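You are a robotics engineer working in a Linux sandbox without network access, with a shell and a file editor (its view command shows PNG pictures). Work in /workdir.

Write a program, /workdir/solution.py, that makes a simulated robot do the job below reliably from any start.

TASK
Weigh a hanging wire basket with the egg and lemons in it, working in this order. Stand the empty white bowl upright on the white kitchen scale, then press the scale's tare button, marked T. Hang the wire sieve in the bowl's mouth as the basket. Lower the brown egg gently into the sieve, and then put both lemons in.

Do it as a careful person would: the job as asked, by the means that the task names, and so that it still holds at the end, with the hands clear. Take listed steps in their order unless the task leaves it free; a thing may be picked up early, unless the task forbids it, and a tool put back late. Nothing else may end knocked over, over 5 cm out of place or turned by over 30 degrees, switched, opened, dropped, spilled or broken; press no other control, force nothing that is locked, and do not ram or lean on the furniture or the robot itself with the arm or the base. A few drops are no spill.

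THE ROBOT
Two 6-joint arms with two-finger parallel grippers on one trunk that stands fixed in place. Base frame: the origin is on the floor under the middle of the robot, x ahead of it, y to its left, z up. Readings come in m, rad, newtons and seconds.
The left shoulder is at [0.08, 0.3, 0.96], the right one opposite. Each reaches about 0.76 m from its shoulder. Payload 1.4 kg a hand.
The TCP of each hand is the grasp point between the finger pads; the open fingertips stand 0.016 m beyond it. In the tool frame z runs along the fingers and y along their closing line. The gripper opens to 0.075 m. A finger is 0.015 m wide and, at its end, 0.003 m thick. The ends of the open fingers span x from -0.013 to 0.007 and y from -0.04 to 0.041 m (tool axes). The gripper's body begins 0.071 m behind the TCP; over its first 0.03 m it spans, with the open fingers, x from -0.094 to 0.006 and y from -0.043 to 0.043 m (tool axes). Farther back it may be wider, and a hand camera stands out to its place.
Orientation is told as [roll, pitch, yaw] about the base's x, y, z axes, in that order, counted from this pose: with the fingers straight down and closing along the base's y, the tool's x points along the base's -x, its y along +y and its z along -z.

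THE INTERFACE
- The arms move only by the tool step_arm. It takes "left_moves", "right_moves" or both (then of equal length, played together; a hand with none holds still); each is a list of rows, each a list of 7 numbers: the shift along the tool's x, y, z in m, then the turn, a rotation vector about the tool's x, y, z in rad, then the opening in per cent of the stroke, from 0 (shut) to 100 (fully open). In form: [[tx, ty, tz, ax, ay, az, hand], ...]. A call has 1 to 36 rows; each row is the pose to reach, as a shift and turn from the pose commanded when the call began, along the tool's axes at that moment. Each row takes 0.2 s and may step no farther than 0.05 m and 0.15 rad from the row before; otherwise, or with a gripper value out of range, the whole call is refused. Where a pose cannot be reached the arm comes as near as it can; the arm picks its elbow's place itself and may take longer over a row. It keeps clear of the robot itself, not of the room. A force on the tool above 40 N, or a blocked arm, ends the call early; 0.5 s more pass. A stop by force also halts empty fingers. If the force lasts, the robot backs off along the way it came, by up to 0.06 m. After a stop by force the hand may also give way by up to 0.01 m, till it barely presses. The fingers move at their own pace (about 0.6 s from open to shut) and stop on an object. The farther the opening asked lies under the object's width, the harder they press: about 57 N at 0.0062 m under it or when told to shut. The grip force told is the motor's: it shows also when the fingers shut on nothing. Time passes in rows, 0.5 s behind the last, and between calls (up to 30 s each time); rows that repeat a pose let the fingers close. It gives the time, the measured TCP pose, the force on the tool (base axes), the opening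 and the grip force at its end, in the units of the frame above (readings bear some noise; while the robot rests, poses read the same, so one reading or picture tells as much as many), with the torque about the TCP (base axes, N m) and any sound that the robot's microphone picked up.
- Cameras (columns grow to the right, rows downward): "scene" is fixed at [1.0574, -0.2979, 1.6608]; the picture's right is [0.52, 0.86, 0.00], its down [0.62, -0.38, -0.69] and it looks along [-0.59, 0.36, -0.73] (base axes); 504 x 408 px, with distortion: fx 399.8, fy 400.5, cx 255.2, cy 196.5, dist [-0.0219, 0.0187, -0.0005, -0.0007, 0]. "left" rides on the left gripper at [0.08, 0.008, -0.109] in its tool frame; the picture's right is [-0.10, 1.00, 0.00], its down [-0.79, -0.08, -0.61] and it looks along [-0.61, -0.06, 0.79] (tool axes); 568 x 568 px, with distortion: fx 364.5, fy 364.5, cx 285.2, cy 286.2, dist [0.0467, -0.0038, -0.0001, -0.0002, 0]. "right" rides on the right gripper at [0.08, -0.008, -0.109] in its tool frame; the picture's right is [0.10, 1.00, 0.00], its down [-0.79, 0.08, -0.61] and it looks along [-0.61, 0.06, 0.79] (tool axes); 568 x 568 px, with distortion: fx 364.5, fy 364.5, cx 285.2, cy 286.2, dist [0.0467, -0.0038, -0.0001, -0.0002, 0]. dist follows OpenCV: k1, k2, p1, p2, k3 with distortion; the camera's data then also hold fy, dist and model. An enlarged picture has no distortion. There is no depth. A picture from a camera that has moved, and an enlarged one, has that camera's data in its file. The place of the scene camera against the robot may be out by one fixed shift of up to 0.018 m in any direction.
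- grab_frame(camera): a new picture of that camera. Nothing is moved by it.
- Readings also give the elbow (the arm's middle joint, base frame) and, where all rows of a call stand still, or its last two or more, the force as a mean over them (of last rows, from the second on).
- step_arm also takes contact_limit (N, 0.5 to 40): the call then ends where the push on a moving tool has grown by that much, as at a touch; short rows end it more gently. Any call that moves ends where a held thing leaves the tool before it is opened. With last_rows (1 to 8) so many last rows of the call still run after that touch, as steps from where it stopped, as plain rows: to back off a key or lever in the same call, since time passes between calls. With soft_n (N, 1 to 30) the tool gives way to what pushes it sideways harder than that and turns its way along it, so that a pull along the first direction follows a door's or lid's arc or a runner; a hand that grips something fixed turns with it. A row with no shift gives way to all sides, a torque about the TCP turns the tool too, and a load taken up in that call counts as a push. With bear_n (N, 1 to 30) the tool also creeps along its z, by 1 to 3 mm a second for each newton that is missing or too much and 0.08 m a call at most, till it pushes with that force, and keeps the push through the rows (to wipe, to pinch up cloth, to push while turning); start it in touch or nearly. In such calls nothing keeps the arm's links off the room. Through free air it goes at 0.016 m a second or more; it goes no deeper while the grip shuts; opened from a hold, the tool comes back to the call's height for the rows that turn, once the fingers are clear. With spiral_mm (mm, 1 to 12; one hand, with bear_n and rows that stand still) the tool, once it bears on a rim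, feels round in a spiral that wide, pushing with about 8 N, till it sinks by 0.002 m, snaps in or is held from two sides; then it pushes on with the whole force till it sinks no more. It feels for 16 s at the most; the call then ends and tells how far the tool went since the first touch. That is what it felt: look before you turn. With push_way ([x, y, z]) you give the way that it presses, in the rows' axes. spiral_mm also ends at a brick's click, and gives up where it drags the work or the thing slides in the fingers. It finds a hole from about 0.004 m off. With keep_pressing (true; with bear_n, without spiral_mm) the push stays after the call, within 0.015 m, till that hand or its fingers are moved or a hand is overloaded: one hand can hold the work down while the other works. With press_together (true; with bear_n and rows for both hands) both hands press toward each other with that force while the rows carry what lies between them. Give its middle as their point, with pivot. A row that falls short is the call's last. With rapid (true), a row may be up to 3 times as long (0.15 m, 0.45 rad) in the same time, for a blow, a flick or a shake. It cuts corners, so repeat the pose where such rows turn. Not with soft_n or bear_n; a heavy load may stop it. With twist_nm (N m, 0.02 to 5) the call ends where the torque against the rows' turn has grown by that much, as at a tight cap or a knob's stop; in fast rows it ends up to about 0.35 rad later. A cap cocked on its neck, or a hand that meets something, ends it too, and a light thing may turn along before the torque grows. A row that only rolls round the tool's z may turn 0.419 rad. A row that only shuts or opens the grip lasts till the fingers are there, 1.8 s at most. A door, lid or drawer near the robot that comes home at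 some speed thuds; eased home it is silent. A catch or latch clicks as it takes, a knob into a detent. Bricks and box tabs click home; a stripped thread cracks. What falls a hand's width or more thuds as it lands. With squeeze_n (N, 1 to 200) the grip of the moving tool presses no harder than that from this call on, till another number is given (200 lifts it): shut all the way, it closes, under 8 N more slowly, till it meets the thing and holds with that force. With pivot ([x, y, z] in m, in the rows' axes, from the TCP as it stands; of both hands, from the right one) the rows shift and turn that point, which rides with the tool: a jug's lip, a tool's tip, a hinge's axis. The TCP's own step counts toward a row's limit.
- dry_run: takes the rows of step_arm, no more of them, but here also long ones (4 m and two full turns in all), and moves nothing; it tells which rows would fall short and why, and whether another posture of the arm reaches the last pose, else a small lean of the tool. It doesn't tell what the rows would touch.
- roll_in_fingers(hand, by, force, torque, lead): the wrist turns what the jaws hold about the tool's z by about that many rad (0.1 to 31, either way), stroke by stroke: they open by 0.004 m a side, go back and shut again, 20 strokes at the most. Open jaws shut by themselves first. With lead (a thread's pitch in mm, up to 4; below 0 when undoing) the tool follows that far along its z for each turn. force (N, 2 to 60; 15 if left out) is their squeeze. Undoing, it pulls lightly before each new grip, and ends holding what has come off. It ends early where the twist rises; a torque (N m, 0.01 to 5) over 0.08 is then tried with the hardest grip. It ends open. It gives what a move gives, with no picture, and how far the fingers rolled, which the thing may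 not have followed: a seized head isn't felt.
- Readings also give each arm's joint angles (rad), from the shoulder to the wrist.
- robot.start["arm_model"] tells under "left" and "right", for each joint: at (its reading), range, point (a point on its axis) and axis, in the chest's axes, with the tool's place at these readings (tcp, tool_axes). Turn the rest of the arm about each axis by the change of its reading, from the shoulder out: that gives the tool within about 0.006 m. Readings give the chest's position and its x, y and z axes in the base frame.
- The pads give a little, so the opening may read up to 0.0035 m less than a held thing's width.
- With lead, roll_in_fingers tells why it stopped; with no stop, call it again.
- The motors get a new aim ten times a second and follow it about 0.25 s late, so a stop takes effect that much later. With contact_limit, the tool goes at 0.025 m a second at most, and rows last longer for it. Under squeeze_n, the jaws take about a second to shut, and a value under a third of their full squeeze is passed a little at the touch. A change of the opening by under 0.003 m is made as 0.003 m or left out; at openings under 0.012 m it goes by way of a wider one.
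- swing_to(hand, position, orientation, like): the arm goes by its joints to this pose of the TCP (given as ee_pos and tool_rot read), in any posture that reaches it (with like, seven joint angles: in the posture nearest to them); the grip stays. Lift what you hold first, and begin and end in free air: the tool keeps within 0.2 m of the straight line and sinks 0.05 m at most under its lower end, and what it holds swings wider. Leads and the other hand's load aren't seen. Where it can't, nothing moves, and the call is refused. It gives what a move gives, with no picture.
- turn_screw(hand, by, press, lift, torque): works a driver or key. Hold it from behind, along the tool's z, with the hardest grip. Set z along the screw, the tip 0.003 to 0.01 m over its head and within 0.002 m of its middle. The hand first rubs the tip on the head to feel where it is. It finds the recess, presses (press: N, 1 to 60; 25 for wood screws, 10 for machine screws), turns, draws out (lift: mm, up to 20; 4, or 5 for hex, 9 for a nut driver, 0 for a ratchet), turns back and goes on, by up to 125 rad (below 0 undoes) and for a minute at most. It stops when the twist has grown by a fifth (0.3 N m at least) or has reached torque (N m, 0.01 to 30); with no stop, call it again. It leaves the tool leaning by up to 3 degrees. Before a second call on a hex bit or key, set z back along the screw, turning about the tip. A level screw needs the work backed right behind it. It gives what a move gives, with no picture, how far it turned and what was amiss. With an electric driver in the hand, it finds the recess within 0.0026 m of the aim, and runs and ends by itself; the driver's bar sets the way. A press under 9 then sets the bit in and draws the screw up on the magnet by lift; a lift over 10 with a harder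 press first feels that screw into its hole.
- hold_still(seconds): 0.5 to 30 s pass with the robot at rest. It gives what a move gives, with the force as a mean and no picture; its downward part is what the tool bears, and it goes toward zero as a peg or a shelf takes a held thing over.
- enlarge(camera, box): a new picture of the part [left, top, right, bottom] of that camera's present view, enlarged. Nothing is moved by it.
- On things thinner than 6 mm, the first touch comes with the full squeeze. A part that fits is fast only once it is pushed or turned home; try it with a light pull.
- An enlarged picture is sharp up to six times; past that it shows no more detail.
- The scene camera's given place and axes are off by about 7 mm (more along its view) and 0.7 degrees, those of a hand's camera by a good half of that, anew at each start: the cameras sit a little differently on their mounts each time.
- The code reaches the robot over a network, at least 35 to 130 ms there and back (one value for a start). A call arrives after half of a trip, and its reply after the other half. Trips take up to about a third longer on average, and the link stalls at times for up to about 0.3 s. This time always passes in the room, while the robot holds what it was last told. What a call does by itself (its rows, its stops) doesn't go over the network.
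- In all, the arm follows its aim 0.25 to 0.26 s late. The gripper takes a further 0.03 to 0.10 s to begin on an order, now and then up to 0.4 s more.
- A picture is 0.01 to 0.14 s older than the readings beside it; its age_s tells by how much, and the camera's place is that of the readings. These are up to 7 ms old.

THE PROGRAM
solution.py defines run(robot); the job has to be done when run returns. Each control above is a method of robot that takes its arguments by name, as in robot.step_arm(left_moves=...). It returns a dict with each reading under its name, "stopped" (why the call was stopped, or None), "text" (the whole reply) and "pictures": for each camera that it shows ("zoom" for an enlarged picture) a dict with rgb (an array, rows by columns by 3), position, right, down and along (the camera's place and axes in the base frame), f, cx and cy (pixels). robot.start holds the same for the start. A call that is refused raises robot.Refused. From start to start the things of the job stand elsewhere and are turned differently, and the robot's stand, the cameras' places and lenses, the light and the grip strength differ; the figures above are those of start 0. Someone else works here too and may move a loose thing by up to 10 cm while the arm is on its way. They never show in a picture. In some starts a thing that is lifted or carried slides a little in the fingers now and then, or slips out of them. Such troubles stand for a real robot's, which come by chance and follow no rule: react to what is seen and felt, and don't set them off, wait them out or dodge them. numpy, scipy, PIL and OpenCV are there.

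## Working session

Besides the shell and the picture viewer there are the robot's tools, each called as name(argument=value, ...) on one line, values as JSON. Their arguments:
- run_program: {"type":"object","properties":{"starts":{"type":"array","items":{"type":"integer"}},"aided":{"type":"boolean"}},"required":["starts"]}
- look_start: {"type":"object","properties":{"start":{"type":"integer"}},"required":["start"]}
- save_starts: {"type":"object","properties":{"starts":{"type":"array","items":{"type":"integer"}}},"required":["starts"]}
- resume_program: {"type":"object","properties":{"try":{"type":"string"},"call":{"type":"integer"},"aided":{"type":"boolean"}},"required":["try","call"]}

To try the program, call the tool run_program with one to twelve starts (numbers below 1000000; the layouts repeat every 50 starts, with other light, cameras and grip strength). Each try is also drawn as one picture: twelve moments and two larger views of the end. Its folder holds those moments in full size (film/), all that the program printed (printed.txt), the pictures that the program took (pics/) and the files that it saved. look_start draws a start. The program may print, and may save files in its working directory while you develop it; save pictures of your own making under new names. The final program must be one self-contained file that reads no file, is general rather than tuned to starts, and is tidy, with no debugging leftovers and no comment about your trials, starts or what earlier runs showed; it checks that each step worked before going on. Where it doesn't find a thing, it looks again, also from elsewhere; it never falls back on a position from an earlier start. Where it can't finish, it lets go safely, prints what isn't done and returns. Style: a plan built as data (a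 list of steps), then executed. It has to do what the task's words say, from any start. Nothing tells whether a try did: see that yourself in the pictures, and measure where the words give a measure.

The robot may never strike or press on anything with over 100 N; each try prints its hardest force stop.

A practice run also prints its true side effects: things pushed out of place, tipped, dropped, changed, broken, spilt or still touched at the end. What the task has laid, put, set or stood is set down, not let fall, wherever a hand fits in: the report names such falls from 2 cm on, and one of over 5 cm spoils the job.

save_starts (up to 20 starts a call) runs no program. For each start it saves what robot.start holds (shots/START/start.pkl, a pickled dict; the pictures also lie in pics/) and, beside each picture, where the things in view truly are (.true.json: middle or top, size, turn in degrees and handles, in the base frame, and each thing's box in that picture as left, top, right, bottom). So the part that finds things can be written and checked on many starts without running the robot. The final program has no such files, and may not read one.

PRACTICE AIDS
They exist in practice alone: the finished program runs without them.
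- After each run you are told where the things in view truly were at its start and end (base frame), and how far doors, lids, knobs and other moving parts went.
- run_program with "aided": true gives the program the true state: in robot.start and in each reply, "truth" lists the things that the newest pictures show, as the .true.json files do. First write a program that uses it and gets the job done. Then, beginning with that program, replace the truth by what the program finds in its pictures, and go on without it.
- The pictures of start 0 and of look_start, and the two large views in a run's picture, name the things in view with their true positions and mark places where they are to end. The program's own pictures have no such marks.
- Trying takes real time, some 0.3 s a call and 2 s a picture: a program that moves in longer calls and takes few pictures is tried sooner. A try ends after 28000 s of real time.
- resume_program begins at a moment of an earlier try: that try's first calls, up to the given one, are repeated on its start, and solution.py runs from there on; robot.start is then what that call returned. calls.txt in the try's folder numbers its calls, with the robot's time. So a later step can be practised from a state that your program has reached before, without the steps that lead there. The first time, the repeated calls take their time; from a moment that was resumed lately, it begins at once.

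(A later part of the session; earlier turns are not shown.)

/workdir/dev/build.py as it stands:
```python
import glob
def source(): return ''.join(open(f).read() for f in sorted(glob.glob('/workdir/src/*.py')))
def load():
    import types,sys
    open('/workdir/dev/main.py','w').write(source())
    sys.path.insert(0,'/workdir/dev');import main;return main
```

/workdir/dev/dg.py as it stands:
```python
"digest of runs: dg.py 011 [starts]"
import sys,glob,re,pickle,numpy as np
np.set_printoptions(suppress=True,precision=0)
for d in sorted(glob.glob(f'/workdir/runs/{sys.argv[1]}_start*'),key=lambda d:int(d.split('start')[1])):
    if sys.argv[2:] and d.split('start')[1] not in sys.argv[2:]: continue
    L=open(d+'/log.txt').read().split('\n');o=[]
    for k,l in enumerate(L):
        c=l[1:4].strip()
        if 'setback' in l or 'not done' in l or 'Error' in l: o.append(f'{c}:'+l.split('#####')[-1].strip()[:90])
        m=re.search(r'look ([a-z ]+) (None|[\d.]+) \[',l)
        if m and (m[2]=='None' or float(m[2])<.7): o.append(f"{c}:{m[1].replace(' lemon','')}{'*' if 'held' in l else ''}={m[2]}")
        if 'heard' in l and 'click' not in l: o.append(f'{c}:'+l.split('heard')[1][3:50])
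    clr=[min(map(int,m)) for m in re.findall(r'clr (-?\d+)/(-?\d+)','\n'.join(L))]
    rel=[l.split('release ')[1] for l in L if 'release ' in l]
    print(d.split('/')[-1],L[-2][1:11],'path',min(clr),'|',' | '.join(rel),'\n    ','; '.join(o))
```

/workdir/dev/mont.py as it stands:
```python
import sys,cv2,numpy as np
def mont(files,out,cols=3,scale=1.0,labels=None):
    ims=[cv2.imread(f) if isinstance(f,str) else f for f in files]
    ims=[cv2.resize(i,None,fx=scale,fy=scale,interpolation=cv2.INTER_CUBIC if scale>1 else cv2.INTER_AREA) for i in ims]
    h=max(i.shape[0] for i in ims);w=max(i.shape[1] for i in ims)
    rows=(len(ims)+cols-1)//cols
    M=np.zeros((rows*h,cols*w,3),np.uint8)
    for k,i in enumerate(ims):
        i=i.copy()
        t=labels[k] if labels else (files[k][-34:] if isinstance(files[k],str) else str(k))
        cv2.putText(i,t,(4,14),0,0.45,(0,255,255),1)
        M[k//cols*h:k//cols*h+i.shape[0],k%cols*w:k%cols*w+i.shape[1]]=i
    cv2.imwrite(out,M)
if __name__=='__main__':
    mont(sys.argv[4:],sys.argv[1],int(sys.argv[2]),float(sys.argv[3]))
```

run_program(starts=[2,4,5,6,7,8,9,10], aided=true)

```text
start 2: the program ran to its end; ended at 393 s after 225 calls; force stops 0; side effects: none; picture: runs/012_start2/film.png
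truly, at the start (base frame, m): cereal bowl middle [0.58, 0.16, 0.934], turned -180.0 degrees; kitchen scale pan top [0.578, -0.04, 0.918], turned -90.0 degrees; kitchen scale tare button middle [0.474, -0.095, 0.919], slid to -0.0 (shut 0.0, open 0.002); sieve middle [0.6, -0.24, 0.946], turned -180.0 degrees; egg middle [0.42, -0.19, 0.92], turned -22.0 degrees; lemon middle [0.446, 0.118, 0.928]; lemon middle [0.405, 0.223, 0.929]; top baking unit drawer middle [0.584, -0.388, 0.771], slid to 0.0 (shut 0.0, open 0.475); glass mixing bowl middle [0.5, -0.56, 0.959], turned -90.0 degrees; kitchen scale middle [0.56, -0.04, 0.909], turned -90.0 degrees; second baking unit drawer middle [0.584, -0.388, 0.629], slid to 0.0 (shut 0.0, open 0.475); biscuit dough middle [0.7, 0.3, 0.912]; left baking cupboard door middle [0.386, 0.572, 0.506], turned to 0.0 degrees (shut 0.0, open 108.0)
truly, at the end (base frame, m): cereal bowl middle [0.574, -0.042, 0.952], turned -177.0 degrees; kitchen scale pan top [0.578, -0.04, 0.918], turned -90.0 degrees; kitchen scale tare button middle [0.474, -0.095, 0.919], slid to -0.0 (shut 0.0, open 0.002); sieve middle [0.508, -0.043, 1.008], turned -180.0 degrees; egg middle [0.602, -0.028, 0.982], turned -74.0 degrees; lemon middle [0.579, -0.071, 0.99]; lemon middle [0.559, -0.008, 0.997]; glass mixing bowl middle [0.5, -0.56, 0.959], turned -90.0 degrees; top baking unit drawer middle [0.584, -0.388, 0.771], slid to 0.0 (shut 0.0, open 0.475)
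truly, parts that move: kitchen scale tare button slides from 0 (shut) to 2 (open) mm: -0 at the start, -0 to 2 on the way, -0 at the end; top baking unit drawer slides from 0 (shut) to 475 (open) mm: 0 at the start, 0 to 0 on the way, 0 at the end; second baking unit drawer slides from 0 (shut) to 475 (open) mm: 0 at the start, 0 to 0 on the way, 0 at the end; left baking cupboard door turns from 0 (shut) to 108 (open) degrees: 0 at the start, 0 to 0 on the way, 0 at the end; right baking cupboard door turns from 0 (shut) to 108 (open) degrees: 0 at the start, 0 to 0 on the way, 0 at the end
bring the empty hands above the things
find the things
stand the bowl on the scale
press the tare button
hang the sieve in the bowl
lower the egg into the sieve
put the first lemon in
put the second lemon in
draw back and look the result over
all done

start 4: the program ran to its end; ended at 426 s after 257 calls; force stops 0; side effects: none; picture: runs/012_start4/film.png
truly, at the start (base frame, m): cereal bowl middle [0.63, 0.11, 0.934], turned -180.0 degrees; kitchen scale pan top [0.628, -0.09, 0.918], turned -90.0 degrees; kitchen scale tare button middle [0.524, -0.145, 0.919], slid to -0.0 (shut 0.0, open 0.002); sieve middle [0.65, -0.29, 0.946], turned -180.0 degrees; egg middle [0.47, -0.24, 0.92], turned -22.0 degrees; lemon middle [0.438, 0.083, 0.928]; lemon middle [0.446, 0.259, 0.929]; kitchen scale middle [0.61, -0.09, 0.909], turned -90.0 degrees; top baking unit drawer middle [0.634, -0.438, 0.771], slid to 0.0 (shut 0.0, open 0.475); glass mixing bowl middle [0.55, -0.61, 0.959], turned -90.0 degrees; second baking unit drawer middle [0.634, -0.438, 0.629], slid to 0.0 (shut 0.0, open 0.475); biscuit dough middle [0.75, 0.25, 0.912]
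truly, at the end (base frame, m): cereal bowl middle [0.619, -0.089, 0.952], turned 121.0 degrees; kitchen scale tare button middle [0.524, -0.145, 0.919], slid to -0.0 (shut 0.0, open 0.002); sieve middle [0.553, -0.093, 1.008], turned -177.0 degrees; egg middle [0.652, -0.085, 0.983], turned 37.0 degrees; lemon middle [0.612, -0.056, 0.993]; lemon middle [0.612, -0.119, 0.989]; glass mixing bowl middle [0.55, -0.61, 0.959], turned -90.0 degrees
truly, parts that move: kitchen scale tare button slides from 0 (shut) to 2 (open) mm: -0 at the start, -0 to 1.9 on the way, -0 at the end; top baking unit drawer slides from 0 (shut) to 475 (open) mm: 0 at the start, 0 to 0 on the way, 0 at the end; second baking unit drawer slides from 0 (shut) to 475 (open) mm: 0 at the start, 0 to 0 on the way, 0 at the end; right baking cupboard door turns from 0 (shut) to 108 (open) degrees: 0 at the start, 0 to 0 on the way, 0 at the end
bring the empty hands above the things
find the things
stand the bowl on the scale
setback: the bowl has moved
bring the empty hands above the things
stand the bowl on the scale
press the tare button
hang the sieve in the bowl
lower the egg into the sieve
put the first lemon in
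put the second lemon in
draw back and look the result over
all done

start 5: the program ran to its end; ended at 1 s after 17 calls; force stops 0; side effects: none; picture: runs/012_start5/film.png
truly, at the start (base frame, m): cereal bowl middle [0.599, 0.146, 0.934], turned -2.0 degrees; kitchen scale pan top [0.628, -0.04, 0.918], turned -90.0 degrees; kitchen scale tare button middle [0.524, -0.095, 0.919], slid to -0.0 (shut 0.0, open 0.002); sieve middle [0.65, -0.24, 0.946], turned -180.0 degrees; egg middle [0.47, -0.19, 0.92], turned -22.0 degrees; lemon middle [0.451, 0.136, 0.928]; lemon middle [0.446, 0.297, 0.929]; top baking unit drawer middle [0.634, -0.388, 0.771], slid to 0.0 (shut 0.0, open 0.475); glass mixing bowl middle [0.55, -0.56, 0.959], turned -90.0 degrees; kitchen scale middle [0.61, -0.04, 0.909], turned -90.0 degrees; second baking unit drawer middle [0.634, -0.388, 0.629], slid to 0.0 (shut 0.0, open 0.475); right baking cupboard door middle [0.436, 0.134, 0.506], turned to 0.0 degrees (shut 0.0, open 108.0)
truly, at the end (base frame, m): cereal bowl middle [0.599, 0.146, 0.934], turned -2.0 degrees; kitchen scale pan top [0.628, -0.04, 0.918], turned -90.0 degrees; kitchen scale tare button middle [0.524, -0.095, 0.919], slid to -0.0 (shut 0.0, open 0.002); sieve middle [0.65, -0.24, 0.946], turned -180.0 degrees; egg middle [0.47, -0.19, 0.92], turned -22.0 degrees; lemon middle [0.451, 0.136, 0.928]; lemon middle [0.446, 0.297, 0.929]; top baking unit drawer middle [0.634, -0.388, 0.771], slid to 0.0 (shut 0.0, open 0.475); glass mixing bowl middle [0.55, -0.56, 0.959], turned -90.0 degrees; kitchen scale middle [0.61, -0.04, 0.909], turned -90.0 degrees; second baking unit drawer middle [0.634, -0.388, 0.629], slid to 0.0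 (shut 0.0, open 0.475); right baking cupboard door middle [0.436, 0.134, 0.506], turned to 0.0 degrees (shut 0.0, open 108.0)
truly, parts that move: kitchen scale tare button slides from 0 (shut) to 2 (open) mm: -0 at the start, -0 to -0 on the way, -0 at the end; top baking unit drawer slides from 0 (shut) to 475 (open) mm: 0 at the start, 0 to 0 on the way, 0 at the end; second baking unit drawer slides from 0 (shut) to 475 (open) mm: 0 at the start, 0 to 0 on the way, 0 at the end; right baking cupboard door turns from 0 (shut) to 108 (open) degrees: 0 at the start, 0 to 0 on the way, 0 at the end
bring the empty hands above the things
setback: a move of the left arm was refused: 100.08888888888889 is not a number from 0 to 100
bring the empty hands above the things
setback: a move of the left arm was refused: 100.08888888888889 is not a number from 0 to 100
bring the empty hands above the things
setback: a move of the left arm was refused: 100.08888888888889 is not a number from 0 to 100
bring the empty hands above the things
setback: a move of the left arm was refused: 100.08888888888889 is not a number from 0 to 100
bring the empty hands above the things
setback: a move of the left arm was refused: 100.08888888888889 is not a number from 0 to 100
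bring the empty hands above the things
setback: a move of the left arm was refused: 100.08888888888889 is not a number from 0 to 100
bring the empty hands above the things
setback: a move of the left arm was refused: 100.08888888888889 is not a number from 0 to 100
bring the empty hands above the things
setback: a move of the left arm was refused: 100.08888888888889 is not a number from 0 to 100
bring the empty hands above the things
setback: a move of the left arm was refused: 100.08888888888889 is not a number from 0 to 100
bring the empty hands above the things
setback: a move of the left arm was refused: 100.08888888888889 is not a number from 0 to 100
bring the empty hands above the things
setback: a move of the left arm was refused: 100.08888888888889 is not a number from 0 to 100
bring the empty hands above the things
setback: a move of the left arm was refused: 100.08888888888889 is not a number from 0 to 100
bring the empty hands above the things
setback: a move of the left arm was refused: 100.08888888888889 is not a number from 0 to 100
bring the empty hands above the things
setback: a move of the left arm was refused: 100.08888888888889 is not a number from 0 to 100
bring the empty hands above the things
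setback: a move of the left arm was refused: 100.08888888888889 is not a number from 0 to 100
bring the empty hands above the things
setback: a move of the left arm was refused: 100.08888888888889 is not a number from 0 to 100
not done: bring the empty hands above the things; find the things; stand the bowl on the scale; press the tare button; hang the sieve in the bowl; lower the egg into the sieve; put the first lemon in; put the second lemon in; draw back and look the result over

start 6: the program ran to its end; ended at 390 s after 233 calls; force stops 0; side effects: none; picture: runs/012_start6/film.png
truly, at the start (base frame, m): cereal bowl middle [0.532, 0.146, 0.934], turned -79.0 degrees; kitchen scale pan top [0.578, -0.04, 0.918], turned -90.0 degrees; kitchen scale tare button middle [0.474, -0.095, 0.919], slid to -0.0 (shut 0.0, open 0.002); sieve middle [0.6, -0.24, 0.946], turned -180.0 degrees; egg middle [0.42, -0.19, 0.92], turned -22.0 degrees; lemon middle [0.391, 0.211, 0.928]; lemon middle [0.439, 0.297, 0.929]; top baking unit drawer middle [0.584, -0.388, 0.771], slid to 0.0 (shut 0.0, open 0.475); kitchen scale middle [0.56, -0.04, 0.909], turned -90.0 degrees; biscuit dough middle [0.7, 0.3, 0.912]; second baking unit drawer middle [0.584, -0.388, 0.629], slid to 0.0 (shut 0.0, open 0.475); right baking cupboard door middle [0.386, 0.134, 0.506], turned to 0.0 degrees (shut 0.0, open 108.0)
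truly, at the end (base frame, m): cereal bowl middle [0.576, -0.04, 0.952], turned -76.0 degrees; kitchen scale tare button middle [0.474, -0.095, 0.919], slid to -0.0 (shut 0.0, open 0.002); sieve middle [0.511, -0.043, 1.01], turned -178.0 degrees; egg middle [0.599, -0.019, 0.981], turned -81.0 degrees; lemon middle [0.559, -0.012, 1.01]; lemon middle [0.581, -0.069, 0.991]; glass mixing bowl middle [0.5, -0.56, 0.959], turned -90.0 degrees; top baking unit drawer middle [0.584, -0.388, 0.771], slid to 0.0 (shut 0.0, open 0.475); biscuit dough middle [0.7, 0.3, 0.912]
truly, parts that move: kitchen scale tare button slides from 0 (shut) to 2 (open) mm: -0 at the start, -0 to 2 on the way, -0 at the end; top baking unit drawer slides from 0 (shut) to 475 (open) mm: 0 at the start, 0 to 0 on the way, 0 at the end; second baking unit drawer slides from 0 (shut) to 475 (open) mm: 0 at the start, 0 to 0 on the way, 0 at the end; right baking cupboard door turns from 0 (shut) to 108 (open) degrees: 0 at the start, 0 to 0 on the way, 0 at the end
bring the empty hands above the things
find the things
stand the bowl on the scale
press the tare button
hang the sieve in the bowl
lower the egg into the sieve
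put the first lemon in
put the second lemon in
draw back and look the result over
all done

start 7: the program ran to its end; ended at 405 s after 232 calls; force stops 0; side effects: none; picture: runs/012_start7/film.png
truly, at the start (base frame, m): cereal bowl middle [0.63, 0.21, 0.934], turned -180.0 degrees; kitchen scale pan top [0.628, 0.01, 0.918], turned -90.0 degrees; kitchen scale tare button middle [0.524, -0.045, 0.919], slid to -0.0 (shut 0.0, open 0.002); sieve middle [0.65, -0.19, 0.946], turned -180.0 degrees; egg middle [0.47, -0.14, 0.92], turned -22.0 degrees; lemon middle [0.428, 0.087, 0.928]; lemon middle [0.474, 0.236, 0.929]; glass mixing bowl middle [0.55, -0.51, 0.959], turned -90.0 degrees; top baking unit drawer middle [0.634, -0.338, 0.771], slid to 0.0 (shut 0.0, open 0.475); second baking unit drawer middle [0.634, -0.338, 0.629], slid to 0.0 (shut 0.0, open 0.475); right baking cupboard door middle [0.436, 0.184, 0.506], turned to 0.0 degrees (shut 0.0, open 108.0); kitchen scale middle [0.61, 0.01, 0.909], turned -90.0 degrees
truly, at the end (base frame, m): cereal bowl middle [0.615, 0.009, 0.952], turned 132.0 degrees; kitchen scale tare button middle [0.524, -0.045, 0.919], slid to -0.0 (shut 0.0, open 0.002); sieve middle [0.55, 0.001, 1.009], turned -173.0 degrees; egg middle [0.644, 0.023, 0.983], turned -37.0 degrees; lemon middle [0.601, 0.042, 0.996]; lemon middle [0.617, -0.023, 0.991]; glass mixing bowl middle [0.55, -0.51, 0.959], turned -90.0 degrees
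truly, parts that move: kitchen scale tare button slides from 0 (shut) to 2 (open) mm: -0 at the start, -0 to 0.1 on the way, -0 at the end; top baking unit drawer slides from 0 (shut) to 475 (open) mm: 0 at the start, 0 to 0 on the way, 0 at the end; second baking unit drawer slides from 0 (shut) to 475 (open) mm: 0 at the start, 0 to 0 on the way, 0 at the end; right baking cupboard door turns from 0 (shut) to 108 (open) degrees: 0 at the start, 0 to 0 on the way, 0 at the end
bring the empty hands above the things
find the things
stand the bowl on the scale
press the tare button
hang the sieve in the bowl
lower the egg into the sieve
put the first lemon in
put the second lemon in
draw back and look the result over
all done

start 8: the program ran to its end; ended at 2 s after 17 calls; force stops 0; side effects: none; picture: runs/012_start8/film.png
truly, at the start (base frame, m): cereal bowl middle [0.58, 0.16, 0.934], turned -180.0 degrees; kitchen scale pan top [0.578, -0.04, 0.918], turned -90.0 degrees; kitchen scale tare button middle [0.474, -0.095, 0.919], slid to -0.0 (shut 0.0, open 0.002); sieve middle [0.6, -0.24, 0.946], turned -180.0 degrees; egg middle [0.42, -0.19, 0.92], turned -22.0 degrees; lemon middle [0.432, 0.104, 0.928]; lemon middle [0.445, 0.299, 0.929]; top baking unit drawer middle [0.584, -0.388, 0.771], slid to 0.0 (shut 0.0, open 0.475); glass mixing bowl middle [0.5, -0.56, 0.959], turned -90.0 degrees; kitchen scale middle [0.56, -0.04, 0.909], turned -90.0 degrees; second baking unit drawer middle [0.584, -0.388, 0.629], slid to 0.0 (shut 0.0, open 0.475); biscuit dough middle [0.7, 0.3, 0.912]; right baking cupboard door middle [0.386, 0.134, 0.506], turned to 0.0 degrees (shut 0.0, open 108.0)
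truly, at the end (base frame, m): cereal bowl middle [0.58, 0.16, 0.934], turned -180.0 degrees; kitchen scale pan top [0.578, -0.04, 0.918], turned -90.0 degrees; kitchen scale tare button middle [0.474, -0.095, 0.919], slid to -0.0 (shut 0.0, open 0.002); sieve middle [0.6, -0.24, 0.946], turned -180.0 degrees; egg middle [0.42, -0.19, 0.92], turned -22.0 degrees; lemon middle [0.432, 0.104, 0.928]; lemon middle [0.445, 0.299, 0.929]; top baking unit drawer middle [0.584, -0.388, 0.771], slid to 0.0 (shut 0.0, open 0.475); glass mixing bowl middle [0.5, -0.56, 0.959], turned -90.0 degrees; kitchen scale middle [0.56, -0.04, 0.909], turned -90.0 degrees; second baking unit drawer middle [0.584, -0.388, 0.629], slid to 0.0 (shut 0.0, open 0.475); biscuit dough middle [0.7, 0.3, 0.912]; right baking cupboard door middle [0.386, 0.134, 0.506], turned to 0.0 degrees (shut 0.0, open 108.0)
truly, parts that move: kitchen scale tare button slides from 0 (shut) to 2 (open) mm: -0 at the start, -0 to -0 on the way, -0 at the end; top baking unit drawer slides from 0 (shut) to 475 (open) mm: 0 at the start, 0 to 0 on the way, 0 at the end; second baking unit drawer slides from 0 (shut) to 475 (open) mm: 0 at the start, 0 to 0 on the way, 0 at the end; right baking cupboard door turns from 0 (shut) to 108 (open) degrees: 0 at the start, 0 to 0 on the way, 0 at the end
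bring the empty hands above the things
setback: a move of the left arm was refused: 100.08888888888889 is not a number from 0 to 100
bring the empty hands above the things
setback: a move of the left arm was refused: 100.08888888888889 is not a number from 0 to 100
bring the empty hands above the things
setback: a move of the left arm was refused: 100.08888888888889 is not a number from 0 to 100
bring the empty hands above the things
setback: a move of the left arm was refused: 100.08888888888889 is not a number from 0 to 100
bring the empty hands above the things
setback: a move of the left arm was refused: 100.08888888888889 is not a number from 0 to 100
bring the empty hands above the things
setback: a move of the left arm was refused: 100.08888888888889 is not a number from 0 to 100
bring the empty hands above the things
setback: a move of the left arm was refused: 100.08888888888889 is not a number from 0 to 100
bring the empty hands above the things
setback: a move of the left arm was refused: 100.08888888888889 is not a number from 0 to 100
bring the empty hands above the things
setback: a move of the left arm was refused: 100.08888888888889 is not a number from 0 to 100
bring the empty hands above the things
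setback: a move of the left arm was refused: 100.08888888888889 is not a number from 0 to 100
bring the empty hands above the things
setback: a move of the left arm was refused: 100.08888888888889 is not a number from 0 to 100
bring the empty hands above the things
setback: a move of the left arm was refused: 100.08888888888889 is not a number from 0 to 100
bring the empty hands above the things
setback: a move of the left arm was refused: 100.08888888888889 is not a number from 0 to 100
bring the empty hands above the things
setback: a move of the left arm was refused: 100.08888888888889 is not a number from 0 to 100
bring the empty hands above the things
setback: a move of the left arm was refused: 100.08888888888889 is not a number from 0 to 100
bring the empty hands above the things
setback: a move of the left arm was refused: 100.08888888888889 is not a number from 0 to 100
not done: bring the empty hands above the things; find the things; stand the bowl on the scale; press the tare button; hang the sieve in the bowl; lower the egg into the sieve; put the first lemon in; put the second lemon in; draw back and look the result over

start 9: the program ran to its end; ended at 407 s after 236 calls; force stops 0; side effects: none; picture: runs/012_start9/film.png
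truly, at the start (base frame, m): cereal bowl middle [0.63, 0.11, 0.934], turned -180.0 degrees; kitchen scale pan top [0.628, -0.09, 0.918], turned -90.0 degrees; kitchen scale tare button middle [0.524, -0.145, 0.919], slid to -0.0 (shut 0.0, open 0.002); sieve middle [0.65, -0.29, 0.946], turned -180.0 degrees; egg middle [0.47, -0.24, 0.92], turned -22.0 degrees; lemon middle [0.442, -0.061, 0.928]; lemon middle [0.467, 0.293, 0.929]; kitchen scale middle [0.61, -0.09, 0.909], turned -90.0 degrees; top baking unit drawer middle [0.634, -0.438, 0.771], slid to 0.0 (shut 0.0, open 0.475); glass mixing bowl middle [0.55, -0.61, 0.959], turned -90.0 degrees; second baking unit drawer middle [0.634, -0.438, 0.629], slid to 0.0 (shut 0.0, open 0.475); biscuit dough middle [0.75, 0.25, 0.912]
truly, at the end (base frame, m): cereal bowl middle [0.616, -0.096, 0.952], turned -164.0 degrees; kitchen scale tare button middle [0.524, -0.145, 0.919], slid to -0.0 (shut 0.0, open 0.002); sieve middle [0.554, -0.117, 1.01], turned -162.0 degrees; egg middle [0.65, -0.093, 0.982], turned 39.0 degrees; lemon middle [0.613, -0.061, 0.994]; lemon middle [0.619, -0.128, 0.992]; glass mixing bowl middle [0.55, -0.61, 0.959], turned -90.0 degrees
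truly, parts that move: kitchen scale tare button slides from 0 (shut) to 2 (open) mm: -0 at the start, -0 to 2 on the way, -0 at the end; top baking unit drawer slides from 0 (shut) to 475 (open) mm: 0 at the start, 0 to 0 on the way, 0 at the end; second baking unit drawer slides from 0 (shut) to 475 (open) mm: 0 at the start, 0 to 0 on the way, 0 at the end; right baking cupboard door turns from 0 (shut) to 108 (open) degrees: 0 at the start, 0 to 0 on the way, 0 at the end
bring the empty hands above the things
find the things
stand the bowl on the scale
press the tare button
hang the sieve in the bowl
lower the egg into the sieve
put the first lemon in
put the second lemon in
draw back and look the result over
all done

start 10: the program ran to its end; ended at 382 s after 224 calls; force stops 0; side effects: none; picture: runs/012_start10/film.png
truly, at the start (base frame, m): cereal bowl middle [0.53, 0.16, 0.934], turned -180.0 degrees; kitchen scale pan top [0.528, -0.04, 0.918], turned -90.0 degrees; kitchen scale tare button middle [0.424, -0.095, 0.919], slid to -0.0 (shut 0.0, open 0.002); sieve middle [0.55, -0.24, 0.946], turned -180.0 degrees; egg middle [0.37, -0.19, 0.92], turned -22.0 degrees; lemon middle [0.346, 0.21, 0.928]; lemon middle [0.432, 0.319, 0.929]; glass mixing bowl middle [0.45, -0.56, 0.959], turned -90.0 degrees; biscuit dough middle [0.65, 0.3, 0.912]; top baking unit drawer middle [0.534, -0.388, 0.771], slid to 0.0 (shut 0.0, open 0.475); kitchen scale middle [0.51, -0.04, 0.909], turned -90.0 degrees
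truly, at the end (base frame, m): cereal bowl middle [0.533, -0.04, 0.952], turned 140.0 degrees; kitchen scale tare button middle [0.424, -0.095, 0.919], slid to -0.0 (shut 0.0, open 0.002); sieve middle [0.468, -0.041, 1.009], turned -179.0 degrees; egg middle [0.565, -0.053, 0.982], turned 43.0 degrees; lemon middle [0.509, -0.058, 0.989]; lemon middle [0.545, -0.009, 0.997]; glass mixing bowl middle [0.45, -0.56, 0.959], turned -90.0 degrees; top baking unit drawer middle [0.534, -0.388, 0.771], slid to 0.0 (shut 0.0, open 0.475); biscuit dough middle [0.65, 0.3, 0.912]; whisk middle [0.639, -0.552, 0.922], turned 62.0 degrees
truly, parts that move: kitchen scale tare button slides from 0 (shut) to 2 (open) mm: -0 at the start, -0 to 1.5 on the way, -0 at the end; top baking unit drawer slides from 0 (shut) to 475 (open) mm: 0 at the start, 0 to 0 on the way, 0 at the end; right baking cupboard door turns from 0 (shut) to 108 (open) degrees: 0 at the start, 0 to 0 on the way, 0 at the end
find the things
stand the bowl on the scale
press the tare button
hang the sieve in the bowl
lower the egg into the sieve
put the first lemon in
put the second lemon in
draw back and look the result over
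all done
```

```bash
cd /workdir; python3 dev/dg.py 012
```

```text
012_start2 224 392.6] path 20 | bow d1,0 c34 | sie d2,-2 c24 | egg d6,-7 c7 | fir d1,-27 c7 | sec d14,-39 c9 
     179:first*=None
012_start4 256 426.1] path 11 | bow d3,-0 c24 | sie d3,1 c49 | egg d2,-8 c9 | fir d29,-38 c6 | sec d14,-39 c8 
     48:bowl=0.69; 48:setback: the bowl has moved; 79:bowl*=0.3; 83:bowl*=0.27; 166:egg*=None; 202:first*=None; 237:egg=None; 239:first=0.63; 252:egg=NoneTraceback (most recent call last):
  File "/workdir/dev/dg.py", line 15, in <module>
    print(d.split('/')[-1],L[-2][1:11],'path',min(clr),'|',' | '.join(rel),'\n    ','; '.join(o))
                                              ~~~^^^^^
ValueError: min() iterable argument is empty
```

```bash
cd /workdir; sed -i 's/min(clr)/min(clr,default=0)/' dev/dg.py; cat dev/dg.py; python3 dev/dg.py 012 4 6 7 9 10; cat dev/lg.sh
```

```text
"digest of runs: dg.py 011 [starts]"
import sys,glob,re,pickle,numpy as np
np.set_printoptions(suppress=True,precision=0)
for d in sorted(glob.glob(f'/workdir/runs/{sys.argv[1]}_start*'),key=lambda d:int(d.split('start')[1])):
    if sys.argv[2:] and d.split('start')[1] not in sys.argv[2:]: continue
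    L=open(d+'/log.txt').read().split('\n');o=[]
    for k,l in enumerate(L):
        c=l[1:4].strip()
        if 'setback' in l or 'not done' in l or 'Error' in l: o.append(f'{c}:'+l.split('#####')[-1].strip()[:90])
        m=re.search(r'look ([a-z ]+) (None|[\d.]+) \[',l)
        if m and (m[2]=='None' or float(m[2])<.7): o.append(f"{c}:{m[1].replace(' lemon','')}{'*' if 'held' in l else ''}={m[2]}")
        if 'heard' in l and 'click' not in l: o.append(f'{c}:'+l.split('heard')[1][3:50])
    clr=[min(map(int,m)) for m in re.findall(r'clr (-?\d+)/(-?\d+)','\n'.join(L))]
    rel=[l.split('release ')[1] for l in L if 'release ' in l]
    print(d.split('/')[-1],L[-2][1:11],'path',min(clr,default=0),'|',' | '.join(rel),'\n    ','; '.join(o))
012_start4 256 426.1] path 11 | bow d3,-0 c24 | sie d3,1 c49 | egg d2,-8 c9 | fir d29,-38 c6 | sec d14,-39 c8 
     48:bowl=0.69; 48:setback: the bowl has moved; 79:bowl*=0.3; 83:bowl*=0.27; 166:egg*=None; 202:first*=None; 237:egg=None; 239:first=0.63; 252:egg=None
012_start6 232 389.7] path 16 | bow d2,-0 c31 | sie d2,0 c41 | egg d8,-10 c7 | fir d2,-17 c5 | sec d26,-31 c6 
     150:egg*=None; 184:first*=None
012_start7 231 404.5] path 27 | bow d2,-0 c36 | sie d0,-1 c73 | egg d12,-14 c4 | fir d35,-33 c9 | sec d14,-39 c6 
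     216:second*=None
012_start9 235 406.4] path 15 | bow d5,-0 c35 | sie d2,0 c67 | egg d6,-9 c7 | fir d7,-34 c5 | sec d15,-30 c8 
     154:egg*=None; 179:first*=0.62; 186:first*=None; 213:second*=0.62
012_start10 223 379.2] path 18 | bow d1,-0 c32 | sie d3,0 c32 | egg d10,-8 c6 | fir d11,-31 c10 | sec d12,-34 c5 
     138:egg*=0.67; 223:sieve=0.68
#!/bin/bash
# lg.sh start [pattern]  : the newest log of that start, without the motion lines unless a pattern is given
f=$(ls -d /workdir/runs/*_start$1 | tail -1)/log.txt
if [ -z "$2" ]; then grep -v -E '  (slide|travel|fingers) |plan grasp|look scale True|^.{12}find' $f | cut -c1-200; else sed -n "$2" $f | cut -c1-200; fi
```

```bash
cd /workdir; grep -n "" runs/012_start4/log.txt | sed -n '30,110p' | cut -c1-220
```

```text
30:[ 28  35.8] look scale 0.96 [l27:1.00/0.09/0.6 l27:0.93/0.25/2.5 s28:0.69/0.96/1.1] at [617.3 -96.  899.9] yaw 0 tilt 0.2 err [ 7.3 -6.  -0.1]
31:[ 29  39.7]   travel left to [ 502.2   33.9 1085.6] tilt 37 off [ 0.5 -1.  -3.8] 0.2 clr 94/99 F [ 7.1 -5.3  5. ] w 74.9 g 0.0
32:[ 30  39.7] look scale 1.0 [l30:1.00/0.09/1.2 l30:0.91/0.96/3.0] at [620.3 -87.7 900. ] yaw 0 tilt 0.3 err [10.3  2.3  0. ]
33:[ 31  45.6]   travel left to [ 229.2  469.2 1093.4] tilt 37 off [4.2 3.8 2.6] 0.7 clr 69/99 F [3.3 0.6 2.4] w 74.9 g 0.2
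34:[ 32  49.9]   travel right to [ 520.1 -168.4 1083.1] tilt 30 off [ 0.6 -1.9  5.5] 1.2 clr 66/99 F [-9.5 -4.4 -8.2] w 74.9 g 0.0
35:[ 33  49.9] look scale 1.0 [r33:0.94/0.28/1.1 r33:0.89/0.99/2.9] at [609.5 -97.6 900. ] yaw -0 tilt 0.3 err [-0.5 -7.6 -0. ]
36:[ 34  53.0]   travel right to [ 486.1 -148.3 1067.1] tilt 28 off [-0.5 -0.2 -3.9] 0.9 clr 94/99 F [5.3 1.6 3.9] w 74.9 g 0.1
37:[ 35  53.0] look scale 1.0 [r35:0.97/1.00/1.5] at [ 604.2 -102.7  899.8] yaw -0 tilt 0.4 err [ -5.8 -12.7  -0.2]
38:[ 36  56.3]   travel right to [ 486.2 -111.3 1082.2] tilt 27 off [ 0.7  3.  -5. ] 0.7 clr 94/99 F [6.4 1.1 2.3] w 74.9 g 0.0
39:[ 37  56.3] look scale 1.0 [r37:0.94/1.00/1.2] at [ 603.1 -104.   899.7] yaw -1 tilt 0.4 err [ -6.9 -14.   -0.3]
40:[ 37  56.3] ##### stand the bowl on the scale
41:[ 38  59.8]   travel right to [ 284.8 -381.8 1093.4] tilt 37 off [-2.4  0.5  3.3] 0.9 clr 74/99 F [ 1.9 -0.2  5.1] w 74.9 g 0.1
42:[ 40  59.8] look sieve 0.78 [s40:1.00/0.77/0.5 s40:1.00/0.78/0.5] at [ 709.3 -299.   900.8] yaw -1 tilt 5.6 err [-8.2 -8.1  3. ]
43:[ 40  59.8] plan grasp bowl left 27.4 tilt 56
44:[ 40  59.8] plan grasp bowl right 30.4 tilt 59
45:[ 41  64.9]   fingers left 44 F [0.8 1.5 2.1] w 44.1 g 0.0 moved [-1.  -1.8 -0.4]
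46:[ 42  70.5]   travel left to [545.5 153.2 993.1] tilt 56 off [-1.2  4.2  1.6] 0.9 clr 36/99 F [-4.5 -0.6 -1.7] w 44.1 g 0.0
47:[ 43  70.5] look bowl 1.0 [l43:0.82/0.49/1.5 l43:0.77/0.80/2.3] at [630.4  93.  900.3] yaw 0 tilt 0.1 err [  0.4 -17.    0.3]
48:[ 43  70.5] plan grasp bowl left 29.7 tilt 57
49:[ 44  72.9]   slide left by [ 4.8 -5.   1.5] 2deg -> off [ 0.6  1.9 -1.1] 0.3 F [-8.5 -2.3 -1.8] w 44.1 g 0.1
50:[ 45  74.5]   slide left by [  4.2 -30.8 -18.1] 0deg -> off [ 0.9 -3.2  7.1] 1.4 F [-0.9  0.7  1.3] w 44.1 g 0.1
51:[ 46  75.3]   slide left by [-0.9  3.2 -7.1] 1deg -> off [ 0.7 -0.2 -1.6] 0.1 F [-0.1  1.   1.4] w 44.1 g 0.1
52:[ 48  75.3] look bowl 0.69 [l47:0.58/0.43/0.5 l47:0.55/0.42/0.5 s48:1.00/0.30/124.0 s48:0.20/0.92/13.4 s48:0.48/0.45/44.0 s48:0.68/0.22/74.3 s48:0.93/0.29/123.3 s48:0.60/0.28/67.5 l47:0.88/0.53/10.9 l47:0.57/0.62/2.1 
53:[ 48  75.3] ##### setback: the bowl has moved
54:[ 48  75.3] ##### bring the empty hands above the things
55:[ 49  77.3]   fingers left 64 F [-3.7 -0.7 -0.6] w 63.8 g 0.1 moved [-0.6  1.2 -1.7]
56:[ 50  78.9]   slide left by [-5.8 32.9 21.9] 0deg -> off [ -0.6  -1.2 -10.3] 1.4 F [ 4.  -1.  -0.3] w 63.8 g 0.0
57:[ 51  80.5]   slide left by [-28.8   8.5  98.3] 0deg -> off [-0.1  0.6  0.8] 0.4 F [-0.2  0.3 -0.9] w 63.8 g 0.1
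58:[ 52  81.9]   fingers left 75 F [ 2.7 -0.7  0.8] w 74.9 g 0.1 moved [-0.  -0.   0.1]
59:[ 52  81.9] ##### stand the bowl on the scale
60:[ 53  87.5]   travel left to [ 229.2  469.2 1093.4] tilt 37 off [1.2 1.1 2.3] 1.2 clr 59/99 F [2.6 2.1 4.9] w 74.9 g 0.0
61:[ 56  87.5] look bowl 0.85 [s55:1.00/0.05/0.3 s55:1.00/0.10/2.0 s56:1.00/0.85/14.9 s56:1.00/0.25/4.1 s56:1.00/0.25/15.3 s56:1.00/0.17/39.9 s56:1.00/0.20/13.1 s56:1.00/0.22/24.9] at [634.6  92.  901.1] yaw 0 tilt 0.4 e
62:[ 57  87.5] look sieve 0.82 [s57:1.00/0.82/0.5] at [ 715.4 -305.   900.8] yaw -2 tilt 5.9 err [ -2.3 -13.3   2.6]
63:[ 57  87.5] plan grasp bowl left 32.8 tilt 58
64:[ 57  87.5] plan grasp bowl right 35.8 tilt 60
65:[ 58  92.9]   fingers left 44 F [0.6 0.5 3. ] w 43.7 g 0.0 moved [-1.   0.3  0.7]
66:[ 59  98.5]   travel left to [536.8  96.1 992.3] tilt 58 off [1.6 2.4 3.6] 0.6 clr 40/99 F [2.  0.2 1.9] w 43.7 g 0.1
67:[ 60  98.5] look bowl 1.0 [l60:0.78/0.96/2.2] at [633.7  94.6 900.9] yaw -0 tilt 0.2 err [  3.7 -15.4   0.9]
68:[ 60  98.5] plan grasp bowl left 32.0 tilt 58
69:[ 61 100.7]   slide left by [-2.9 -4.4 -4.2] 1deg -> off [-0.3  0.2 -2.9] 0.5 F [-1.5  2.   0.6] w 43.7 g 0.0
70:[ 62 102.1]   slide left by [ 22.2  19.8 -15.6] 0deg -> off [-1.1 -2.9  5.6] 1.1 F [ 3.5 -2.6  3.2] w 43.7 g 0.1
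71:[ 63 102.9]   slide left by [ 1.1  2.9 -5.6] 1deg -> off [ 0.3  1.  -1.3] 0.4 F [ 2.6 -2.4  1.9] w 43.7 g 0.1
72:[ 65 102.9] look bowl 0.91 [l64:0.58/0.31/0.9 s65:0.73/0.91/1.0] at [633.7  94.6 900.9] yaw -0 tilt 0.2 err [  3.7 -15.4   0.9]
73:[ 66 104.7]   slide left by [ 13.6  11.7 -11.3] 1deg -> off [-1.6 -0.6 -1.1] 0.3 F [ 2.6 -2.9  1.2] w 43.7 g 0.0
74:[ 67 105.6]   slide left by [ 9.1  7.5 -5.3] 0deg -> off [-2.5  2.2 -1.9] 0.8 F [-4.9  2.4 -0.3] w 43.7 g 0.0
75:[ 68 106.4]   slide left by [ 2.5 -2.2  1.9] 1deg -> off [ 1.6 -0.9 -0. ] 0.3 F [ 0.7 -0.4  0.4] w 43.7 g 0.1
76:[ 69 107.2]   slide left by [-1.6  0.9  0. ] 0deg -> off [ 1.6 -0.4 -0.7] 0.4 F [ 6.  -3.2  2. ] w 43.7 g 0.1
77:[ 70 108.1]   slide left by [-1.6  0.4  0.7] 0deg -> off [-1.2  0.4 -4.4] 1.0 F [ 4.  -2.3  0.1] w 43.7 g 0.0
78:[ 72 108.1] look bowl 1.0 [l71:0.43/0.35/1.1 s72:0.55/1.00/0.9] at [633.7  94.6 900.9] yaw -0 tilt 0.2 err [  3.7 -15.4   0.9]
79:[ 73 111.4]   fingers left 0 F [ 2.6 -1.8  0.9] w 11.8 g 44.7 moved [-0.8 -0.5 -0.9]
80:[ 74 112.8]   slide left by [ 0.  0. 30.] 0deg -> off [-10.1   4.8 -17.1] 4.5 F [-5.1  2.4 -5.6] w 11.8 g 42.8
81:[ 75 114.0]   slide left by [10.1 -4.8 17.1] 4deg -> off [-2.6 -0.7 -6.1] 1.9 F [-0.7  0.8 -3.8] w 11.8 g 42.3
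82:[ 77 114.0] look bowl 0.88 [s77:0.53/0.88/1.7 s77:0.53/0.88/2.2 l76:0.40/0.33/1.4 l76:0.37/0.18/0.7 l76:0.38/0.30/1.3 l76:0.35/0.19/0.6] at [625.7  86.4 922.7] yaw -3 tilt 1.8 err [  5.7 -20.6  -1.3] held [ 57.  -59.4
83:[ 77 114.0] plan delivery bowl 24.4 tilt 59 rel [ 2.   1.2 18. ]
84:[ 78 120.7]   travel left to [620.5 -33.9 988.8] tilt 59 off [1.  7.8 5.2] 2.5 clr 52/48 F [-12.2   6.2  -6.2] w 11.8 g 42.7
85:[ 79 120.7] look bowl 0.3 [l79:0.38/0.30/0.7 l79:0.38/0.30/1.0] at [616.8 -94.8 940.2] yaw -54 tilt 2.4 err [  0.8 -14.8   0.2] held [ 57.  -59.4  29.9] [  60.  -107.   -19.5]
86:[ 80 120.7] look scale 0.91 [l79:0.15/0.80/0.8 s80:0.55/0.91/1.6] at [ 610.8 -105.4  899.1] yaw -1 tilt 0.3 err [  0.8 -15.4  -0.9]
87:[ 80 120.7] plan delivery bowl 24.4 tilt 59 rel [ 2.   1.2 18. ]
88:[ 81 123.2]   slide left by [-2.1 -7.5 -5.9] 3deg -> off [0.7 1.  3.4] 0.6 F [ 4.1 -2.2  0. ] w 11.8 g 42.6
89:[ 82 124.2]   slide left by [ -0.7  -1.  -17.4] 1deg -> off [ 2.  -1.5  1.1] 0.2 F [-4.1  3.1 -3.1] w 11.8 g 42.7
90:[ 83 124.2] look bowl 0.27 [l83:0.37/0.27/1.1] at [ 615.7 -106.1  924.9] yaw -55 tilt 0.4 err [ -1.3 -17.1   0.9] held [ 57.  -59.4  29.9] [  60.  -107.   -19.5]
91:[ 84 125.2]   slide left by [-3.   1.9 -6.8] 0deg -> off [ 3.8 -4.   1.3] 1.8 F [12.9 -8.5  1.4] w 11.8 g 42.4
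92:[ 85 125.9]   slide left by [-3.8  4.  -1.3] 2deg -> off [ 3.8 -2.4  0.2] 1.5 F [ 0.2  0.1 -4.1] w 11.8 g 42.7
93:[ 86 126.9]   slide left by [ -0.9   5.5 -11.9] 3deg -> off [ 0.4 -3.4 12.5] 1.9 F [ 8.9 -6.3  0.9] w 11.4 g 42.5
94:[ 87 128.9]   fingers left 30 F [ 4.6 -3.1 -0.2] w 29.6 g 0.0 moved [ 2.  -1.5  3.2]
95:[ 88 130.9]   slide left by [-51.4   8.6  29.7] 0deg -> off [ 2.7 -0.6  3.5] 0.7 F [ 5.5 -4.2  1.2] w 29.6 g 0.2
96:[ 89 132.3]   slide left by [ 0.   0.  82.3] 0deg -> off [-4.1  3.4 10.7] 0.8 F [-5.1  3.9 -2.8] w 29.6 g 0.2
97:[ 90 133.9]   fingers left 75 F [-1.2 -0.4  0.6] w 74.9 g 0.0 moved [ 1.1 -0.2 -2. ]
98:[ 91 137.0]   travel left to [ 503.4  -46.7 1088.5] tilt 42 off [ 2.3 -3.5 -7.5] 0.7 clr 77/99 F [ 5.6 -3.9  2.4] w 74.9 g 0.0
99:[ 93 137.0] look bowl 1.0 [s93:0.72/1.00/2.2 l92:1.00/1.00/1.7 l92:1.00/1.00/1.5] at [ 620.2 -106.7  919.2] yaw -54 tilt 0.8 err [  1.2 -17.7   1.2]
100:[ 93 137.0] release bow d3,-0 c24
101:[ 93 137.0] ##### press the tare button
102:[ 94 142.2]   travel left to [ 229.2  469.2 1093.4] tilt 37 off [-3.2  3.6  3.3] 0.3 clr 56/99 F [ 3.2 -0.1  4.2] w 74.9 g 0.1
103:[ 96 145.8]   travel right to [ 489.8 -176.2  997.3] tilt 30 off [-3.1 -3.   1.9] 0.8 clr 44/99 F [-2.9 -1.7 -1.3] w 74.9 g 0.0
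104:[ 97 150.6]   fingers right 0 F [-0.5 -0.2  1.5] w 0.0 g 29.1 moved [2.4 0.5 1.2]
105:[ 98 150.6] look scale 1.0 [r98:0.81/0.96/0.5] at [ 611.6 -106.8  899.3] yaw -1 tilt 0.3 err [  1.6 -16.8  -0.7]
106:[ 99 152.3]   slide right by [ 22.3  13.3 -26.3] 1deg -> off [-2.4 -1.6 -0.5] 0.5 F [-7.1 -0.6 -1.2] w 0.0 g 29.6
107:[100 152.3] look scale 1.0 [r100:0.81/0.95/0.7] at [ 611.4 -106.9  899.3] yaw -1 tilt 0.3 err [  1.4 -16.9  -0.7]
108:[101 153.8]   slide right by [ 10.7   5.6 -17.9] 0deg -> off [1.9 1.  2. ] 0.6 F [ 1.7 -0.1  2.3] w 0.0 g 29.4
109:[102 153.8] look scale 1.0 [r102:0.81/0.91/0.5] at [ 611.3 -106.9  899.3] yaw -1 tilt 0.3 err [  1.3 -16.9  -0.7]
110:[103 155.1]   slide right by [ -2.7  -1.1 -16.2] 1deg -> off [-0.2  1.2 -0. ] 0.3 F [4.6 1.1 2.4] w 0.0 g 29.9
```

```bash
cd /workdir/dev; cat shots.py | head -50; python3 shots.py 012_start4 3 0.8 43 47 48 64 76 79
```

```text
import build;M=build.load()
from main import *
import pickle,lib,glob,sys
from mont import mont
np.set_printoptions(suppress=True,linewidth=170,precision=1)
def load(run):
    p=sorted(glob.glob(f'/workdir/runs/{run}*/shots.pkl'))[-1];return pickle.load(open(p,'rb'))
def setup(sh):
    W=World.__new__(World);W.__dict__.update(pickle.loads(pickle.dumps(sh['world'])))
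    E=Eyes.__new__(Eyes);E.world=W;E.whites=dict(sh['whites']);E.known_to_scene=set();E.robot=None
    E.overview=View('scene',dict(sh['picture'],f=1),np.ones(3))
    return W,E,E.view(sh['source'],sh['picture'])
def drawn(sh,mask=True):
    W,E,v=setup(sh);im=lib.bgr(v.picture['rgb'])
    if mask:
        cs,_=cv2.findContours(v.hidden,cv2.RETR_LIST,cv2.CHAIN_APPROX_NONE);cv2.drawContours(im,cs,-1,(255,128,0),1)
    seen={}
    for f in sh['fits']:seen[(f['name'],tuple((f['relative'][:3,3]*200).round()))]=f
    for f in seen.values():
        s=THINGS[f['name']];lib.draw(im,v.pixels(place(f['relative'],s.outline(inverse(f['relative'])[:3,3])[0][:,2])),(0,255,0) if f['match']>.6 else (0,0,255),1)
    return im,f"{sh['source'][0]}{sh['call']} "+' '.join(f"{f['name'][:3]} {f['shown']:.2f}/{f['match']:.2f}" for f in list(seen.values())[:3])
if __name__=='__main__':
    S={s['call']:s for s in load(sys.argv[1])};cols=int(sys.argv[2]);sc=float(sys.argv[3])
    o=[drawn(S[int(c)]) for c in sys.argv[4:]]
    mont([a for a,b in o],'/workdir/view/a.png',cols,sc,[b for a,b in o])
```

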